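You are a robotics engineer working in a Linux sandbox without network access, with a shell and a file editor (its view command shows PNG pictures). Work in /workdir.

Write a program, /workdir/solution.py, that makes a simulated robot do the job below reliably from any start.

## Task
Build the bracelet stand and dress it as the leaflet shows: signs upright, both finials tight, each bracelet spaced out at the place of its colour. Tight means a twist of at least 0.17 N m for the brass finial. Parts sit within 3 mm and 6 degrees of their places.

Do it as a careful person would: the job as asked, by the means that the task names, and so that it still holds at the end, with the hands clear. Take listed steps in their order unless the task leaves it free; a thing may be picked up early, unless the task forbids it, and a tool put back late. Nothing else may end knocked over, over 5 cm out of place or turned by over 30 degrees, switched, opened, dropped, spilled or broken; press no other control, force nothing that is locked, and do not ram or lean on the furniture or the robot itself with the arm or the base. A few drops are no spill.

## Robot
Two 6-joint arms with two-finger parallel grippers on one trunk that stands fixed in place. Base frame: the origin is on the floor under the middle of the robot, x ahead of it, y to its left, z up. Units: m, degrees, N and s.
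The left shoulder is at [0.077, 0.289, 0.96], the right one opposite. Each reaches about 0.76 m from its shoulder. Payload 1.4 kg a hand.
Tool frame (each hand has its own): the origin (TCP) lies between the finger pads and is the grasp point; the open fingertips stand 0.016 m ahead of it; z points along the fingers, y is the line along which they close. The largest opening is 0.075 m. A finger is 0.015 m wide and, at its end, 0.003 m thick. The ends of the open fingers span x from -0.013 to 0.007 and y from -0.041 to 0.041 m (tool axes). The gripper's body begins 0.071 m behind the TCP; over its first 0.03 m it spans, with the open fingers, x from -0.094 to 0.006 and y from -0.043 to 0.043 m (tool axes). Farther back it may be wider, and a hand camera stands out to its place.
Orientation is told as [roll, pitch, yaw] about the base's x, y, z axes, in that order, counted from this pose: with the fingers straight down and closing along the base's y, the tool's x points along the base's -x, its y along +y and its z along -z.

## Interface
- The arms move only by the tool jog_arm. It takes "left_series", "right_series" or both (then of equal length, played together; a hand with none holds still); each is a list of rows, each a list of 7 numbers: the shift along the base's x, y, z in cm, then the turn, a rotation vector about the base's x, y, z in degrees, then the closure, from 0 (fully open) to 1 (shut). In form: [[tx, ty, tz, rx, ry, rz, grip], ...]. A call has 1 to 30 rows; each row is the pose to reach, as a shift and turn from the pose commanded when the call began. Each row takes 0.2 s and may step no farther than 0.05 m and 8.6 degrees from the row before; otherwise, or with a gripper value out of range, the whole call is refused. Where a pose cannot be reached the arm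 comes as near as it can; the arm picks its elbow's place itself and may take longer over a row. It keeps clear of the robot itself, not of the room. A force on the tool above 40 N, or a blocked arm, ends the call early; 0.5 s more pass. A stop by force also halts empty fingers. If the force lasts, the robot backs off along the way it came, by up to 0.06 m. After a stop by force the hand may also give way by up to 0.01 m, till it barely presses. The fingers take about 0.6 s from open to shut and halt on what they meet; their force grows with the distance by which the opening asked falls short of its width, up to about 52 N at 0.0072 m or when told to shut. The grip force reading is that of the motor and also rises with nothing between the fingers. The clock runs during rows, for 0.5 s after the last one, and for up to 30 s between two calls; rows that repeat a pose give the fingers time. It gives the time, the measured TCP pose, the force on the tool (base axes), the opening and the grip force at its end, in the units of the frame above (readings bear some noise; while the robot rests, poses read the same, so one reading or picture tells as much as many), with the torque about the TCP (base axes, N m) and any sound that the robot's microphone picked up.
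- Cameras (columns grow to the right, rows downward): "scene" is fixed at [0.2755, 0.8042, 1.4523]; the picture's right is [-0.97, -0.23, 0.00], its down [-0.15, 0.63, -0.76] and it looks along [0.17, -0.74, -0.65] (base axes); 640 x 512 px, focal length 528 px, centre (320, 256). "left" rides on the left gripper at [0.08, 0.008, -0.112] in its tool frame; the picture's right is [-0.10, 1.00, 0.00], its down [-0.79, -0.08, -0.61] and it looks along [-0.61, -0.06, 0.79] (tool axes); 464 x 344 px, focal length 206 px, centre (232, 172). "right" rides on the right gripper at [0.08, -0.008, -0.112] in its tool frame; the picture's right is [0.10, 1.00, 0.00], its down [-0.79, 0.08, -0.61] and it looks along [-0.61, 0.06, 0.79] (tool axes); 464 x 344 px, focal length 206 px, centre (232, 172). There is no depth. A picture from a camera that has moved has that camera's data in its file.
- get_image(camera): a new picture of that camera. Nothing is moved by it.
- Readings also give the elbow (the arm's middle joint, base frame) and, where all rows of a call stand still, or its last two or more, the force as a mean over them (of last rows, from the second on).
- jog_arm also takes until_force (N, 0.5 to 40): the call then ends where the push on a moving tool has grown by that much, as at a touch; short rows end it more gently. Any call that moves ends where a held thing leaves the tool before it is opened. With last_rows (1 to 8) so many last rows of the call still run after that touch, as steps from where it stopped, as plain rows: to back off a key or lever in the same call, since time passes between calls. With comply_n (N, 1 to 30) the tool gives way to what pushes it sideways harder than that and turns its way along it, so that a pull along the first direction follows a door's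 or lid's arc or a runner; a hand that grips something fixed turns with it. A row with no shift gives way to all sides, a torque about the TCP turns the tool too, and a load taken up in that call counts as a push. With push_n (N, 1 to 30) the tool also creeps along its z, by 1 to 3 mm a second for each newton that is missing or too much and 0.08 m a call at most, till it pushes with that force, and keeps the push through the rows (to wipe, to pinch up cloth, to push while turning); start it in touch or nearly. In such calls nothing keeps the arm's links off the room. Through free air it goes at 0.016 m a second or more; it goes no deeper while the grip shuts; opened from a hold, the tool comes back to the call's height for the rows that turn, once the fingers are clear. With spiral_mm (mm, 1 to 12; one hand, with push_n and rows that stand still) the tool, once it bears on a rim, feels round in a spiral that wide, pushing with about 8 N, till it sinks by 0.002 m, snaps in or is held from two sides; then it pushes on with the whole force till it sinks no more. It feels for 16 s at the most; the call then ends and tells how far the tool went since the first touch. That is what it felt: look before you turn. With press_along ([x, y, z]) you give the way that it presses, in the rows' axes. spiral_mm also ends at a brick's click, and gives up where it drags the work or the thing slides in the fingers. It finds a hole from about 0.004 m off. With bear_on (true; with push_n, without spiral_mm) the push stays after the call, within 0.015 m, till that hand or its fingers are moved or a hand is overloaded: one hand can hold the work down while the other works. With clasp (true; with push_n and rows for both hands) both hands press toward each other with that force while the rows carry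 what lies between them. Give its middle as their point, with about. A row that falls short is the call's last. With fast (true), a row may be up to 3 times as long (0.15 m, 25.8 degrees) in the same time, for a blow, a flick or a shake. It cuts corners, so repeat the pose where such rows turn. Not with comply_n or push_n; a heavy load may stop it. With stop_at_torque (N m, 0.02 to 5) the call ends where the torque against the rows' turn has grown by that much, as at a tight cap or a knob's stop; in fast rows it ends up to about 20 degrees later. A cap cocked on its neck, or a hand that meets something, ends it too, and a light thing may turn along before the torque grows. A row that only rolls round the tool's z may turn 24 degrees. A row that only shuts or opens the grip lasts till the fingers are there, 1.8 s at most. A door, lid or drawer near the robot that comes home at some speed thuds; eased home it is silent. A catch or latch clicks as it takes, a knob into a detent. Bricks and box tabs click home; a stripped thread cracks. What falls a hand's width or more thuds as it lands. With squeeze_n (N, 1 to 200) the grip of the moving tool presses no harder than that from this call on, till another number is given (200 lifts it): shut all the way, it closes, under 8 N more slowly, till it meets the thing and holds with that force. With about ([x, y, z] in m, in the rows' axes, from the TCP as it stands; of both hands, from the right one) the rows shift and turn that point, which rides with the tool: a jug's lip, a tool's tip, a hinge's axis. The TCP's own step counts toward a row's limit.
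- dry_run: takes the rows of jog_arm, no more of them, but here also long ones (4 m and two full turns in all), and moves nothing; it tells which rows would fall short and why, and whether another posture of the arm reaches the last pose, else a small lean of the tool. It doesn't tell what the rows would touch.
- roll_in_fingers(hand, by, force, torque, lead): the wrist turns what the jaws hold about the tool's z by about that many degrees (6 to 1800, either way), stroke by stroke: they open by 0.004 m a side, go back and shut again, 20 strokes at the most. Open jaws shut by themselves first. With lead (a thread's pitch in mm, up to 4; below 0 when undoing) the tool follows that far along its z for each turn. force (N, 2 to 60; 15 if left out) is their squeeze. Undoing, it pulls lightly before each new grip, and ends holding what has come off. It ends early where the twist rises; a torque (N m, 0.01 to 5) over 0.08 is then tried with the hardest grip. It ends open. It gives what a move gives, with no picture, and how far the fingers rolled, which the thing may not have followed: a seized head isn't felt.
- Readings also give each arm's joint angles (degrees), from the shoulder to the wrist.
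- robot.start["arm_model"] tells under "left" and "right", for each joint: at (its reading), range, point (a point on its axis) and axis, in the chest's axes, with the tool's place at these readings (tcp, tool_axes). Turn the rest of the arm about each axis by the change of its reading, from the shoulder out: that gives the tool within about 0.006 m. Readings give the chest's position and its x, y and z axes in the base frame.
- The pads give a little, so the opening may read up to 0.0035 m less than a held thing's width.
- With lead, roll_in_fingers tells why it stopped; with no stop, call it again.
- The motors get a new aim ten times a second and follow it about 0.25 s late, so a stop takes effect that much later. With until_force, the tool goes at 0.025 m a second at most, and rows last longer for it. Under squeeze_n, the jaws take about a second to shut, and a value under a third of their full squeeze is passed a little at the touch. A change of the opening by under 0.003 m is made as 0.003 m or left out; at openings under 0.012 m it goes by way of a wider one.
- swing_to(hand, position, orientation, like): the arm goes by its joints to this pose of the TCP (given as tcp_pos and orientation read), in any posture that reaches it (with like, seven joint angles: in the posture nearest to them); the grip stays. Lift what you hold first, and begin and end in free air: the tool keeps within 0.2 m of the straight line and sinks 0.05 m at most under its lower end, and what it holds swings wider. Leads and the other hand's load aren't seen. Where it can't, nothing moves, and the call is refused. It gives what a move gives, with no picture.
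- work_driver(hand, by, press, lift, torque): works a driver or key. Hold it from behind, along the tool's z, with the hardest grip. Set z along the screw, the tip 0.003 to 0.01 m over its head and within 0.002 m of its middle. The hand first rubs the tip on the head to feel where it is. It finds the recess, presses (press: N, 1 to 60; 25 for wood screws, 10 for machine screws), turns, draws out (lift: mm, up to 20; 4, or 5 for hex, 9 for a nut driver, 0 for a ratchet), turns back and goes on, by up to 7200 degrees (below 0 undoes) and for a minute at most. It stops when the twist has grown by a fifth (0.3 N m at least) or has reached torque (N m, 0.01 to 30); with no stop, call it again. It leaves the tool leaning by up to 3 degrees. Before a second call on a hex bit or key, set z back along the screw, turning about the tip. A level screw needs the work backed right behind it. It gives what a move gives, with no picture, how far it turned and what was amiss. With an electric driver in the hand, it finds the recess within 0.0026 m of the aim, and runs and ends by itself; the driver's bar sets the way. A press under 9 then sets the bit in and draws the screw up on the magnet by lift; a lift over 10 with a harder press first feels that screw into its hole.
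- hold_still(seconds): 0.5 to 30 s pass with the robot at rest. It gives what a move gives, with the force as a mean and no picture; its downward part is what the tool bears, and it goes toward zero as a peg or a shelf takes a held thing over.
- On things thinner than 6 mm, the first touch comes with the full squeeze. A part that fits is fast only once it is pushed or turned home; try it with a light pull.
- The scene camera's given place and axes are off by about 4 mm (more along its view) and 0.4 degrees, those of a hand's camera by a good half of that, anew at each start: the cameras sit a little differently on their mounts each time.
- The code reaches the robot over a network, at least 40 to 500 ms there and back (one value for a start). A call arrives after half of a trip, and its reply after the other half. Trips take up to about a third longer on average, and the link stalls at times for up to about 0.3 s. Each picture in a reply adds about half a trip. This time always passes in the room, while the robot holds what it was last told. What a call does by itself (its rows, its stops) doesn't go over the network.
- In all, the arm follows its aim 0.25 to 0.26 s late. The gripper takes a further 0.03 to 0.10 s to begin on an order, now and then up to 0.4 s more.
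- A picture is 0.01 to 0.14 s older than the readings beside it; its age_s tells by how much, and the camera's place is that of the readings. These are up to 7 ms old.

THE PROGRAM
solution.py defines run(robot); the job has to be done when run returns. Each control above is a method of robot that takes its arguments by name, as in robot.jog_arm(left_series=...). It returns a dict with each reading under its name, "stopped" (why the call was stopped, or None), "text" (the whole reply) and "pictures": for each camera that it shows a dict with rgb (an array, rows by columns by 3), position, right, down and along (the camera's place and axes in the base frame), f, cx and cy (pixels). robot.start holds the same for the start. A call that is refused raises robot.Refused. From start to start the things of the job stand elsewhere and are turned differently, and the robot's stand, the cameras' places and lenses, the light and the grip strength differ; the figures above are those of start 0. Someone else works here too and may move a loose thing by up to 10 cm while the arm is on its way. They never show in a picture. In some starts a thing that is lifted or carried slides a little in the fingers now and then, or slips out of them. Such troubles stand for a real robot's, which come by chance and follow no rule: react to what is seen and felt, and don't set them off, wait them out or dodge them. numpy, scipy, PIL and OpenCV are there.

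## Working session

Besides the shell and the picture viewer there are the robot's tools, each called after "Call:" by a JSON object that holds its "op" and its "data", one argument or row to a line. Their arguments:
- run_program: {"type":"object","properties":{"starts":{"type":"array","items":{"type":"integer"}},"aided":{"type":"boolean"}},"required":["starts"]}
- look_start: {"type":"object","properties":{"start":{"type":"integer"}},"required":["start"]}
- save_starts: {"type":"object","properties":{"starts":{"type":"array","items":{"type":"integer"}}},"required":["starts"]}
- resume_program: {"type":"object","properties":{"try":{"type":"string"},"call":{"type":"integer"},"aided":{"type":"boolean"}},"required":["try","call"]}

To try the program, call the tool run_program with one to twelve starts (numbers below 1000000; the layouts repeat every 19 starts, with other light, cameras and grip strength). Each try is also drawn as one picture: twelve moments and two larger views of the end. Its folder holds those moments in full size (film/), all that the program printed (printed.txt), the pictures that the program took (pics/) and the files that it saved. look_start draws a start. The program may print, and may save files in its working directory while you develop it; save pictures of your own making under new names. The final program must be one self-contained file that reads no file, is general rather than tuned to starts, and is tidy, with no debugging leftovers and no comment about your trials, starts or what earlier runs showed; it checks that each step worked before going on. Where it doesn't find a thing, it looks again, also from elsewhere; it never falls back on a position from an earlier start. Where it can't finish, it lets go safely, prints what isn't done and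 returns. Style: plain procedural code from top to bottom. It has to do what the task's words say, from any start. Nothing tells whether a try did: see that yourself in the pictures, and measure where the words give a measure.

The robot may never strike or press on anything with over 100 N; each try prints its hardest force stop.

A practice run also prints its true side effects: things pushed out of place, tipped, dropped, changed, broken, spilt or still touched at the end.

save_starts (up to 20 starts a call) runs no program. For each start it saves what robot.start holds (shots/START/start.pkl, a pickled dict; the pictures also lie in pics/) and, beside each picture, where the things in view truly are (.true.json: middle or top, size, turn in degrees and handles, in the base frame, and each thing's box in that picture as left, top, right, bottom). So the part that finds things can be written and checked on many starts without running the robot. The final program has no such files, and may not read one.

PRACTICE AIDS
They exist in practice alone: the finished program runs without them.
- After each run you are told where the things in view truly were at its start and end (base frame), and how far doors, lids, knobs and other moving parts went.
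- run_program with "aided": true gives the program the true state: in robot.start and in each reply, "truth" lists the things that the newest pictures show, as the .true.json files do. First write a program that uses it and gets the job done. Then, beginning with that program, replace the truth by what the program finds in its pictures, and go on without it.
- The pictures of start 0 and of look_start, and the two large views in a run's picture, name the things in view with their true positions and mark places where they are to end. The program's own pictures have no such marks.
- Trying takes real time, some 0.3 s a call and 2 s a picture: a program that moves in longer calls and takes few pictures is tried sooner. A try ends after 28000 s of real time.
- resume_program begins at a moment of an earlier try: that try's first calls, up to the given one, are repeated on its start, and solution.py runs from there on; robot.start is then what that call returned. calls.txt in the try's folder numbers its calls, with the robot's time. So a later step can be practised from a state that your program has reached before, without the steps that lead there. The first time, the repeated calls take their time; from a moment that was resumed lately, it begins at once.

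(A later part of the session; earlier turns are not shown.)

```bash
cd /workdir/dev; ls; wc -l src/*; cat build.sh; cat full.py cont.py hooks.py
```

```text
an2.py
an3.py
an4.py
an5.py
an6.py
an7.py
build.sh
cal1.py
cal2.py
cal3.py
cal4.py
colours.py
cont.py
dbg1.py
dbg2.py
dbg2b.py
dbg3.py
dbg4.py
dbg5.py
dbg6.py
dbg7.py
det1.py
det2.py
dims.py
dr1.py
dr2.py
ed.py
ex1.py
ex10.py
ex11.py
ex12.py
ex13.py
ex14.py
ex15.py
ex16.py
ex17.py
ex18.py
ex19.py
ex2.py
ex20.py
ex21.py
ex4.py
ex5.py
ex6.py
ex7.py
ex8.py
ex9.py
exhead.py
exhead2.py
exhead3.py
fin1.py
fin2.py
fin3.py
fingers.py
fixw.py
fr.py
fr2.py
full.py
hooks.py
kin.py
lay.py
leaf.py
leaf2.py
leaf3.py
lib.py
look1.py
look2.py
mk.py
mkworlds.py
pl1.py
pl2.py
pl3.py
pl4.py
pl5.py
pl6.py
pl7.py
rc.py
sh1.py
src
tr.py
util.py
v1.py
worlds.pkl
     5 src/p0_head.py
   149 src/p1_arm.py
   185 src/p2_shapes.py
   408 src/p3_vision.py
   139 src/p4_calib.py
   107 src/p5_room.py
   112 src/p6_move.py
   224 src/p7_look.py
   156 src/p8_plan.py
   220 src/p9_carry.py
   152 src/pa_base.py
   136 src/pb_fit.py
    91 src/pc_screw.py
   154 src/pd_job.py
  2238 total
#!/bin/bash
# usage: build.sh [dev main file] [state pickle]  -> solution.py
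cd /workdir
if [ -n "$1" ]; then
  echo "import os,sys; PRE=('numpy' in sys.modules,os.environ.get('OPENBLAS_NUM_THREADS'),os.environ.get('OMP_NUM_THREADS')); os.environ['OPENBLAS_NUM_THREADS']=os.environ['OMP_NUM_THREADS']='1'" > solution.py
  cat dev/src/p*.py dev/hooks.py dev/$1 >> solution.py
else cat dev/src/p*.py > solution.py; fi
python -m py_compile solution.py && wc -l solution.py
_run=run
def run(robot):
    robot=spy(robot)
    try: _run(robot)
    except Exception: traceback.print_exc(limit=-3)
    print('END calls',len(LOG['calls']),'cpu',round(_time.process_time())); dump()
def run(robot):
    robot=spy(robot); a=from_mark(robot); todo=a[0] if a else leaflet_steps()
    for t in todo: t['tries']=0
    try:
        if not a: face_base(robot); clear_round(robot)
        assemble(robot,todo); stand_clear(robot); print('left',[t['part'] for t in todo])
    except Exception: traceback.print_exc(limit=-3)
    print('END calls',len(LOG['calls']),'cpu',round(_time.process_time())); dump()

# ---- dev hooks
import pickle,time as _time,traceback
np.set_printoptions(precision=2,suppress=True,linewidth=200)
LOG={'shots':[],'calls':[],'marks':[]}; TRUTH={}
def spy(robot):
    class Spy:
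        Refused=robot.Refused; start=robot.start
        def get_image(self,camera):
            r=robot.get_image(camera=camera); p=dict(r['pictures'][camera]); p['cam']=camera; del p['rgb']
            if camera in ARMS:
                a=ARMS[camera]; p.update(w=a['width'],way=np.copy(a['way']),held=a.get('held'),hold=a.get('hold'),things={n:dict(t) for n,t in THINGS.items()},arm={k:a[k] for k in('errors','mount','cast') if k in a})
            p['truth']=r.get('truth'); p['call']=len(LOG['calls']); TRUTH['now']=r.get('truth'); [TRUTH.update(base=pose(rot([0,0,t['yaw']+90]),t['centre'][:2]+[.768])) for t in r.get('truth') or [] if 'base' in t['name']]; LOG['shots'].append(p); LOG['calls'].append(('pic',camera)); return r
        def __getattr__(self,n):
            def f(**k):
                r=getattr(robot,n)(**k); LOG['calls'].append((n,{a:b for a,b in k.items() if 'series' not in a},{a:b for a,b in r.items() if a not in('pictures','truth')},k.get('left_series',k.get('right_series')),{h:np.copy(ARMS[h].get('aim')) for h in SIDE})); TRUTH['reply']=r; return r
            return f
    return Spy()
def dump():
    pickle.dump(LOG,open('log.pkl','wb'))
def begin(robot):
    for arm in ARMS.values(): arm.update(grip=0.0,held=None)
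    note(robot.start)
    for hand in SIDE: swing(robot,hand,posture(hand,*SURVEY[0]))
def err(hand,T):
    D=tool_of(hand); return np.r_[(D-T)[:3,3]*1000,turn_of(D@inv(T))]
import copy; cv2.setNumThreads(1)
def state():
    return copy.deepcopy({'things':THINGS,'table':TABLE,'arms':ARMS})
def mark(name):
    LOG['marks'].append((name,len(LOG['calls']),state()))
def restore(st,robot):
    THINGS.clear(); THINGS.update(st['things']); TABLE[:]=st['table']
    for h in SIDE: ARMS[h].clear(); ARMS[h].update(st['arms'][h])
    note(robot.start) if 'left_tcp_pos' in robot.start else None

def resume(robot,s=None,file=None):
    st=pickle.load(open(file,'rb')) if file else pickle.load(open('/workdir/dev/worlds.pkl','rb'))[s][2]
    restore(st,robot)
def wrench(hand):
    r=TRUTH['reply']; return np.r_[r[hand+'_wrist_force'],r[hand+'_torque']]
def off(A,B): return np.r_[(A-B)[:3,3]*1000,turn_of(A@inv(B))]
def fmt(x):
    if isinstance(x,np.ndarray): return '['+' '.join(('%.1f' if np.abs(x).max(initial=0)>1 or x.size>3 else '%.3f')%v for v in x.ravel())+']'
    return '%.4g'%x if isinstance(x,(float,np.floating)) else str(x)
def true_miss(step):
    ts=TRUTH.get('now') or []
    B=TRUTH.get('base')
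    if not ts or B is None: return
    key={'bar':'velvet'}.get(step['family'],step['family']); want=step['place'][:3,3]-SAG*(key=='bracelet')+UP*({'short post':.063,'tall post':.106}.get(step['part'],0))
    c=[(put(inv(B),[t['centre']])[0]-want,t) for t in ts if key in t['name']]
    if c:
        d,t=min(c,key=lambda e:np.linalg.norm(e[0])); print('  TRUE',step['part'],fmt(d*1000),'yaw %.0f tilt %s'%(wrap(t['yaw']-yaw_of(B),90),t['tilt']))
def dbg(*a):
    if a[0]=='TRUE': true_miss(a[1])
    elif a[0]=='MARK': LOG['marks'].append((a[1],len(LOG['calls']),state(),copy.deepcopy(a[2:]))); print('@',len(LOG['marks'])-1,a[1],'call',len(LOG['calls']),'shot',len(LOG['shots']),'cpu',round(_time.process_time()),flush=True)
    else: print(' ',*map(fmt,a))
def tr(robot,h,*keys):
    for t in robot.get_image(camera=h).get('truth') or []:
        if any(k in t['name'] for k in keys) and np.hypot(*(np.array(t['centre'])-THINGS['base']['pose'][:3,3])[:2])<.17: print('   T',t['name'],t['centre'],t['yaw'],t['tilt'])
def flatten():
    for n,t in THINGS.items():
        if t['kind'] in('collar','finial') and t['state']=='loose': t['pose'][2,3]=TABLE_Z+RESTS[t['kind']]['upright'][0][2,3]
def from_mark(robot):
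    st=pickle.load(open('/tmp/mark.pkl','rb')); restore(st[2],robot); return st[3] if len(st)>3 else None
```

```bash
cd /workdir/dev; cat src/p0_head.py src/p1_arm.py src/p2_shapes.py
```

```text
import numpy as np
import cv2
from scipy.optimize import least_squares, linear_sum_assignment
from scipy.sparse.csgraph import dijkstra
from scipy.spatial.transform import Rotation
# ---------------------------------------------------------------- poses

def rot(turn):
    """Rotation matrix (or matrices) of a rotation vector in degrees."""
    return Rotation.from_rotvec(np.asarray(turn, float), degrees=True).as_matrix()


def turn_of(R):
    return Rotation.from_matrix(R[..., :3, :3]).as_rotvec(degrees=True)


def pose(R=np.eye(3), p=(0, 0, 0)):
    R, p = np.asarray(R, float), np.asarray(p, float)
    T = np.zeros(np.broadcast_shapes(R.shape[:-2], p.shape[:-1]) + (4, 4))
    T[..., :3, :3], T[..., :3, 3], T[..., 3, 3] = R, p, 1
    return T


def shift(x=0.0, y=0.0, z=0.0):
    return pose(p=(x, y, z))


def spin(x=0.0, y=0.0, z=0.0):
    return pose(rot((x, y, z)))


def nudge(step):
    """The pose of a shift (mm) and a turn (degrees) given as six numbers."""
    return pose(rot(step[..., 3:]), step[..., :3] / 1000)


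def inv(T):
    R = np.swapaxes(T[..., :3, :3], -1, -2)
    return pose(R, -np.einsum("...ij,...j->...i", R, T[..., :3, 3]))


def put(T, points):
    """Points (n, 3) carried by a pose, or by each of many poses."""
    return np.asarray(points, float) @ np.swapaxes(T[..., :3, :3], -1, -2) + T[..., None, :3, 3]


def moved(T, step):
    return pose(T[..., :3, :3], T[..., :3, 3] + step)


def turned(T, turn, about):
    R = rot(turn)
    return pose(R @ T[:3, :3], about + R @ (T[:3, 3] - about))


def blend(A, B, parts):
    """Poses at the given fractions of the straight way from A to B."""
    parts = np.asarray(parts, float)[:, None]
    return pose(rot(parts * turn_of(B @ inv(A))) @ A[:3, :3], A[:3, 3] + parts * (B[:3, 3] - A[:3, 3]))


def gap(A, B):
    """Distance and angle between two poses."""
    return (np.linalg.norm(A[..., :3, 3] - B[..., :3, 3], axis=-1),
            np.linalg.norm(turn_of(A @ inv(B)), axis=-1))


def yaw_of(T):
    return np.degrees(np.arctan2(T[1, 0], T[0, 0]))


def wrap(angle, period=360.0):
    return (angle + period / 2) % period - period / 2


def unit(v):
    return v / np.maximum(np.linalg.norm(v, axis=-1, keepdims=True), 1e-12)


def downward(heading=0.0, tilt=0.0, lean=0.0):
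    """Tool with the fingers down, tilted toward its heading and leant about its own x."""
    return spin(z=heading) @ spin(y=180 - tilt) @ spin(x=lean)


# ---------------------------------------------------------------- kinematics

SIDE = {"left": 1.0, "right": -1.0}
OTHER = {"left": "right", "right": "left"}
JOINT_RANGE = np.array([[-148, 173], [-88, 118], [2, 175], [-88, 88], [2, 178], [-118, 118]], float)
UPPER_ARM, FOREARM, FOREARM_BEND, WRIST = 0.264, 0.2522, 13.76, 0.074
HAND = np.array([0.044, 0.0, 0.1663])
FULL_OPEN = 0.075
CAMERA_MOUNT = {"left": pose(rot([-28.46, -31.36, 91.73]), [0.0795, 0.0079, -0.1127]),
                "right": pose(rot([-30.57, -27.70, 81.06]), [0.0795, -0.0081, -0.1118])}


def shoulder(hand):
    return np.array([0.06, 0.3 * SIDE[hand], 0.96])


def about_axis(axis, angle):
    c, s = np.cos(np.radians(angle)), np.sin(np.radians(angle))
    i, j = (axis + 1) % 3, (axis + 2) % 3
    R = np.zeros(np.shape(angle) + (3, 3))
    R[..., axis, axis], R[..., i, i], R[..., j, j], R[..., i, j], R[..., j, i] = 1, c, c, -s, s
    return R


def chain(hand, q):
    """Elbow, wrist pitch joint, wrist frame and tool pose for joint angles (..., 6)."""
    s, q = SIDE[hand], np.moveaxis(np.asarray(q, float), -1, 0)
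    R = about_axis(2, -s * q[0])
    elbow = shoulder(hand) + 0.02 * R[..., 0] + UPPER_ARM * (R @ about_axis(1, q[1]))[..., 2]
    knuckle = elbow + FOREARM * (R @ about_axis(1, q[1] + q[2] - FOREARM_BEND))[..., 2]
    R = R @ about_axis(1, q[1] + q[2] + q[3])
    wrist = pose(R, knuckle + WRIST * R[..., 2])
    R = R @ about_axis(0, -s * (q[4] - 90)) @ about_axis(2, -s * q[5])
    return elbow, knuckle, wrist, pose(R, wrist[..., :3, 3] + R @ HAND)


def forward(hand, q):
    return chain(hand, q)[3]


def inverse(hand, T):
    """Joint angles (elbow up) for tool poses; NaN where the arm is too short."""
    s = SIDE[hand]
    w = np.moveaxis(T[..., :3, 3] - T[..., :3, :3] @ HAND - shoulder(hand), -1, 0)
    heading = np.degrees(np.arctan2(w[1], w[0]))
    A = about_axis(2, -heading) @ T[..., :3, :3]
    pitch = np.arctan2(A[..., 0, 2], A[..., 2, 2]) % (2 * np.pi)
    swing = np.degrees(np.arcsin(np.clip(-A[..., 1, 2], -1, 1)))
    roll = np.degrees(np.arctan2(A[..., 1, 0], A[..., 1, 1]))
    r, z = np.hypot(w[0], w[1]) - 0.02 - WRIST * np.sin(pitch), w[2] - WRIST * np.cos(pitch)
    c = (r * r + z * z - UPPER_ARM ** 2 - FOREARM ** 2) / (2 * UPPER_ARM * FOREARM)
    bend = np.where(np.abs(c) <= 1, np.arccos(np.clip(c, -1, 1)), np.nan)
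    lean = np.degrees(np.arctan2(r, z) - np.arctan2(FOREARM * np.sin(bend), UPPER_ARM + FOREARM * np.cos(bend)))
    elbow = np.degrees(bend) + FOREARM_BEND
    return np.stack([-s * heading, lean, elbow, np.degrees(pitch) - lean - elbow, 90 - s * swing, -s * roll], -1)


def jacobian(hand, q):
    """Tool shift (m) and turn (rad) for each radian of each joint."""
    T = forward(hand, np.vstack([q, q + 0.01 * np.eye(6)]))
    return np.vstack([(T[1:, :3, 3] - T[0, :3, 3]).T, np.radians(turn_of(T[1:] @ inv(T[0]))).T]) / np.radians(0.01)


def weight_torque(hand, q):
    """Torque (N m) with which each joint holds the arm up."""
    steps = np.asarray(q)[..., None, :] + np.vstack([np.zeros(6), 0.01 * np.eye(6)])
    elbow, knuckle, wrist, tool = chain(hand, steps)
    body = put(tool, [[-0.044, 0, -0.11]])[..., 0, 2]
    height = 1.22 * elbow[..., 2] + 0.72 * knuckle[..., 2] + 0.64 * wrist[..., 2, 3] + 0.6 * body
    return 9.81 * (height[..., 1:] - height[..., :1]) / np.radians(0.01)


# ---------------------------------------------------------------- shapes of the things (sizes in mm)

TABLE_Z = 0.74
# Materials: mean and spread of log red/green, log blue/green and log brightness, each relative to the table top.
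MATERIALS = {
    "table": (0.01, -0.01, -0.15, 0.02, 0.035, 0.35),
    "walnut": (0.35, -0.21, -0.95, 0.045, 0.05, 0.35),
    "oak": (0.25, -0.35, -0.7, 0.06, 0.08, 0.4),
    "brass": (0.27, -0.68, -0.9, 0.08, 0.22, 0.4),
    "velvet": (-0.03, 0.16, -1.05, 0.03, 0.045, 0.4),
    "grey": (0.02, 0.05, -0.9, 0.03, 0.04, 0.4),
    "pale": (0.0, 0.02, -0.3, 0.03, 0.04, 0.35),
    "paper": (-0.01, 0.1, 0.0, 0.03, 0.05, 0.3),
    "black": (0.08, 0.0, -2.1, 0.11, 0.1, 0.5),
    "red": (1.0, 0.0, -1.2, 0.25, 0.08, 0.35),
    "laced": (0.14, -0.22, -0.6, 0.07, 0.1, 0.45),
}
MATERIAL = {name: k for k, name in enumerate(MATERIALS)}
AXES = np.eye(3)


def spaced(half, step):
    n = int(np.ceil(2 * half / step))
    return (np.arange(n) + 0.5) * 2 * half / n - half


def block(size, centre, material, step=6):
    """A box as edge samples (point, direction, two face normals, outline only), skin samples, solid and opaque cores."""
    half, centre = np.array(size) / 2, np.array(centre, float)
    edges, skin = [], []
    for k in range(3):
        i, j = (k + 1) % 3, (k + 2) % 3
        for a in (-1, 1):
            for b in (-1, 1):
                corner = centre + a * half[i] * AXES[i] + b * half[j] * AXES[j]
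                edges += [np.r_[corner + t * AXES[k], AXES[k], a * AXES[i], b * AXES[j], 0] for t in spaced(half[k], step)]
            skin += [np.r_[centre + a * half[k] * AXES[k] + u * AXES[i] + v * AXES[j], a * AXES[k], MATERIAL[material]]
                     for u in spaced(half[i], step) for v in spaced(half[j], step)]
    return {"edges": edges, "skin": skin, "solids": [(pose(p=centre), half, -1)], "cores": [(pose(p=centre), half)]}


def drum(radius, length, centre, axis, material, cap=None, wall=None, step=6):
    """The same for a cylinder along one axis, or for a tube with that wall."""
    centre, along = np.array(centre, float), AXES[axis]
    ray = lambda a: np.cos(a) * AXES[(axis + 1) % 3] + np.sin(a) * AXES[(axis + 2) % 3]
    edges, skin = [], []
    for a in np.arange(32) * np.pi / 16:
        edges += [np.r_[centre + radius * ray(a) + t * along, along, ray(a - np.pi / 32), ray(a + np.pi / 32), 1]
                  for t in spaced(length / 2, 1.5 * step)]
    for r, out, paint in [(radius, 1, material)] + ([(radius - wall, -1, cap)] if wall else []):
        for a in spaced(np.pi, min(step / r, 0.4)):
            edges += [np.r_[centre + r * ray(a) + end * length / 2 * along, ray(a + np.pi / 2), end * along, out * ray(a), 0]
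                      for end in (-1, 1)]
            skin += [np.r_[centre + r * ray(a) + t * along, out * ray(a), MATERIAL[paint]] for t in spaced(length / 2, step)]
    frame = lambda a, r: pose(np.array([ray(a), ray(a + np.pi / 2), along]).T, centre + r * ray(a))
    if wall:
        solid = (frame(0, 0), np.array([wall, wall, length]) / 2, radius - wall / 2)
        cores = [(frame(a, solid[2]), np.array([wall - 1, radius / 2, length]) / 2) for a in np.arange(12) * np.pi / 6]
    else:
        skin += [np.r_[centre + r * ray(a) + end * length / 2 * along, end * along, MATERIAL[cap or material]]
                 for end in (-1, 1) for r in spaced(radius / 2, step) + radius / 2 for a in spaced(np.pi, step / r)]
        solid = (frame(0, 0), np.array([radius, radius, length / 2]), 0)
        cores = [(frame(a, 0), solid[1] * [0.69, 0.69, 1]) for a in (0, np.pi / 4)]
    return {"edges": edges, "skin": skin, "solids": [solid], "cores": cores}


def mouth(size, centre, up, material, step=4):
    """The rim of a rectangular hole in a level face, and what is seen in it."""
    half, centre, normal = np.array(size) / 2, np.array(centre, float), up * AXES[2]
    edges = [np.r_[centre + a * half[1 - k] * AXES[1 - k] + t * AXES[k], AXES[k], normal, normal, 0]
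             for k in (0, 1) for a in (-1, 1) for t in spaced(half[k], step)]
    skin = [np.r_[centre + [u, v, 0], normal, MATERIAL[material]]
            for u in spaced(half[0], step) for v in spaced(half[1], step)] if material else []
    return {"edges": edges, "skin": skin, "solids": [], "cores": [], "holes": [(pose(p=centre), np.r_[half, 1], -1)]}


def patch(piece):
    """Only the colour of a piece."""
    return {**piece, "edges": [], "solids": [], "cores": []}


def distance_to(solids, points):
    """Signed distance from points to the nearest solid: a box, or a cylinder or tube with that middle radius."""
    frames, halves, middles = solids
    local = put(inv(frames), points)
    across = np.abs(np.hypot(local[..., :1], local[..., 1:2]) - middles[:, None, None]) * [1, 0]
    over = np.abs(np.where(middles[:, None, None] < 0, local, np.concatenate([across, local[..., 2:]], -1))) - halves[:, None]
    return (np.linalg.norm(np.maximum(over, 0), axis=-1) + np.minimum(over.max(-1), 0)).min(0)


def stacked(rows):
    """Rows of a pose and sizes in mm as one array for each column, in m."""
    frames, *sizes = map(np.array, zip(*rows))
    return pose(frames[:, :3, :3], frames[:, :3, 3] / 1000), *[size / 1000 for size in sizes]


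def shape(*pieces):
    """Join pieces; skin that lies in a hole or against another piece is dropped."""
    order, skin = np.random.default_rng(0).permutation, []
    for piece in pieces:
        others = [solid for other in pieces if other is not piece for solid in other["solids"] + other.get("holes", [])]
        own = np.reshape(piece["skin"], (-1, 7))
        skin += list(own[distance_to(stacked(others), own[:, :3] / 1000) > 0.0001] if others else own)
    edges, skin = order([row for piece in pieces for row in piece["edges"]]), order(skin)
    edges[:, :3] /= 1000
    skin[:, :3] /= 1000
    frames, cores = stacked([core for piece in pieces for core in piece["cores"]])
    return {"edges": edges, "skin": skin, "frames": frames, "cores": cores - 0.0003,
            "solids": stacked([solid for piece in pieces for solid in piece["solids"]]),
            "radius": np.linalg.norm(edges[:, :3], axis=1).max()}


def finger_shape():
    """The outline of the open fingers as their camera sees it."""
    corners = np.array([[-41.6, 2, -23.3], [-26.2, 0.5, -8.1], [-9.7, 0.6, 14.9], [4.8, 0, 15], [4.8, 2.9, 15.4],
                        [4.8, 7.8, -11.6], [4.8, 15.1, -29.1], [4.8, 21.2, -43.8]]) + [0, 500 * FULL_OPEN, 0]
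    edges = [np.r_[((a + b) / 2 + t * unit(b - a)) / 1000, unit(b - a), [0.6, 0, -0.8] * 2, 0]
             for line in (corners, corners * [1, -1, 1]) for a, b in zip(line, line[1:])
             for t in spaced(np.linalg.norm(b - a) / 2, 3)]
    return {"edges": np.array(edges), "frames": np.zeros((0, 4, 4)), "cores": np.zeros((0, 3))}


def post_shape(shaft):
    return shape(block((20, 20, shaft), (0, 0, shaft / 2), "oak"), block((14, 14, TENON), (0, 0, shaft + TENON / 2), "oak"),
                 drum(2.4, STUD, (0, 0, shaft + TENON + STUD / 2), 2, "brass", step=4))


def sign_shape(material):
    return shape(block((4, 54, 54), (0, 0, 0), material, 5))


TENON, STUD, HUB = 44, 12, 46
SHAFT = {"short post": 71, "tall post": 156}
SOCKET_X = {"short post": -30, "tall post": 66}
SLOT_X, SLOT_Y = -86, {"cream sign": 64, "black sign": 0, "red sign": -64}
POCKET_X = (-72, -24, 24, 72)
SHAPES = {
    "base": shape(block((208, 204, 28), (0, 0, -14), "walnut", 8),
                  *[mouth((21, 21), (x, 0, 0), 1, "black") for x in SOCKET_X.values()],
                  *[mouth((5.2, 55.4), (SLOT_X, y, 0), 1, "black", 7) for y in SLOT_Y.values()]),
    "stand": shape(block((208, 204, 28), (0, 0, -14), "walnut", 50), block((6, 184, 34), (SLOT_X, 0, 17), "pale", 50),
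                   *[block((66, 250, SHAFT[post] + 36), (x, 0, SHAFT[post] / 2 + 18), "velvet", 50) for post, x in SOCKET_X.items()]),
    "slab": shape(block((206, 206, 28), (0, 0, -14), "walnut", 8)),
    "bar": shape(block((36, HUB, HUB), (0, 0, 0), "oak"), *[mouth((15, 15), (0, 0, 23 * up), up, None) for up in (-1, 1)],
                 *[drum(22, 107, (71.5 * end, 0, 0), 0, "velvet", "brass", step=8) for end in (-1, 1)]),
    "short post": post_shape(SHAFT["short post"]),
    "tall post": post_shape(SHAFT["tall post"]),
    "collar": shape(*[block((40, 9, 9), (0, 15.5 * end, 0), "brass", 4) for end in (-1, 1)],
                    *[block((9, 40, 9), (15.5 * end, 0, 0), "brass", 4) for end in (-1, 1)]),
    "finial": shape(drum(12, 14.5, (0, 0, -3.75), 2, "brass", step=4), drum(8, 5, (0, 0, 6), 2, "brass", step=4)),
    "cream sign": sign_shape("pale"),
    "black sign": sign_shape("black"),
    "red sign": sign_shape("red"),
    "bracelet": shape(drum(31.7, 19.5, (0, 0, 0), 0, "laced", "black", wall=2.4)),
    "tray": shape(block((210, 72, 16), (0, 0, 0), "grey", 8), *[mouth((26, 54), (x, 0, 8), 1, "grey", 8) for x in POCKET_X]),
    "rack": shape(block((104, 72, 22), (0, 0, 0), "pale")),
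    "holder": shape(block((44, 94, 30), (0, 0, 0), "pale")),
    "leaflet": shape(block((3, 420, 310), (0, 0, 155), "paper", 50), patch(block((3.4, 420, 10), (0, 0, 6), "paper", 8)),
                     patch(block((3, 420, 20), (0, 0, -15), "table", 10)),
                     {**block((200, 430, 315), (103, 0, 157), "paper", 200), "edges": [], "skin": []}),
    "trunk": shape(block((370, 910, 36), (-20, 0, 839), "black", 50), block((90, 90, 900), (-100, 0, 1200), "black", 90)),
    "guard": shape(block((370, 910, 57), (-20, 0, 828.5), "black", 400)),
    "low clutter": shape(block((900, 1600, 75), (600, 0, 37), "table", 400)),
    "high clutter": shape(block((900, 1600, 75), (600, 0, 37), "table", 400), block((700, 1600, 215), (720, 0, 107), "table", 400),
                          block((300, 1600, 270), (870, 0, 135), "table", 400)),
    "fingers": finger_shape(),
}
# The ways in which each kind lies on the table, and the turn after which it looks the same.
POST_RESTS = {"upright": (shift(z=0.006), 90), "lying": (shift(z=0.01) @ spin(y=90), 360)}
SIGN_RESTS = {"upright": (shift(z=0.033), 180), "lying": (shift(z=0.002) @ spin(y=90), 90)}
RESTS = {
    "base": {"upright": (shift(z=0.028), 360)},
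    "slab": {"upright": (shift(z=0.028), 90)},
    "bar": {"upright": (shift(z=0.023), 180), "lying": (shift(z=0.023) @ spin(x=90), 180)},
    "short post": POST_RESTS, "tall post": POST_RESTS,
    "collar": {"upright": (shift(z=0.0045), 90)},
    "finial": {"upright": (shift(z=0.011), 1), "lying": (shift(z=0.012) @ spin(y=90), 360)},
    "cream sign": SIGN_RESTS, "black sign": SIGN_RESTS, "red sign": SIGN_RESTS,
    "bracelet": {"upright": (shift(z=0.035), 180), "lying": (shift(z=0.01) @ spin(y=90), 1)},
    "tray": {"upright": (shift(z=0.008), 180)},
    "leaflet": {"upright": (spin(y=31), 90)},
}
```

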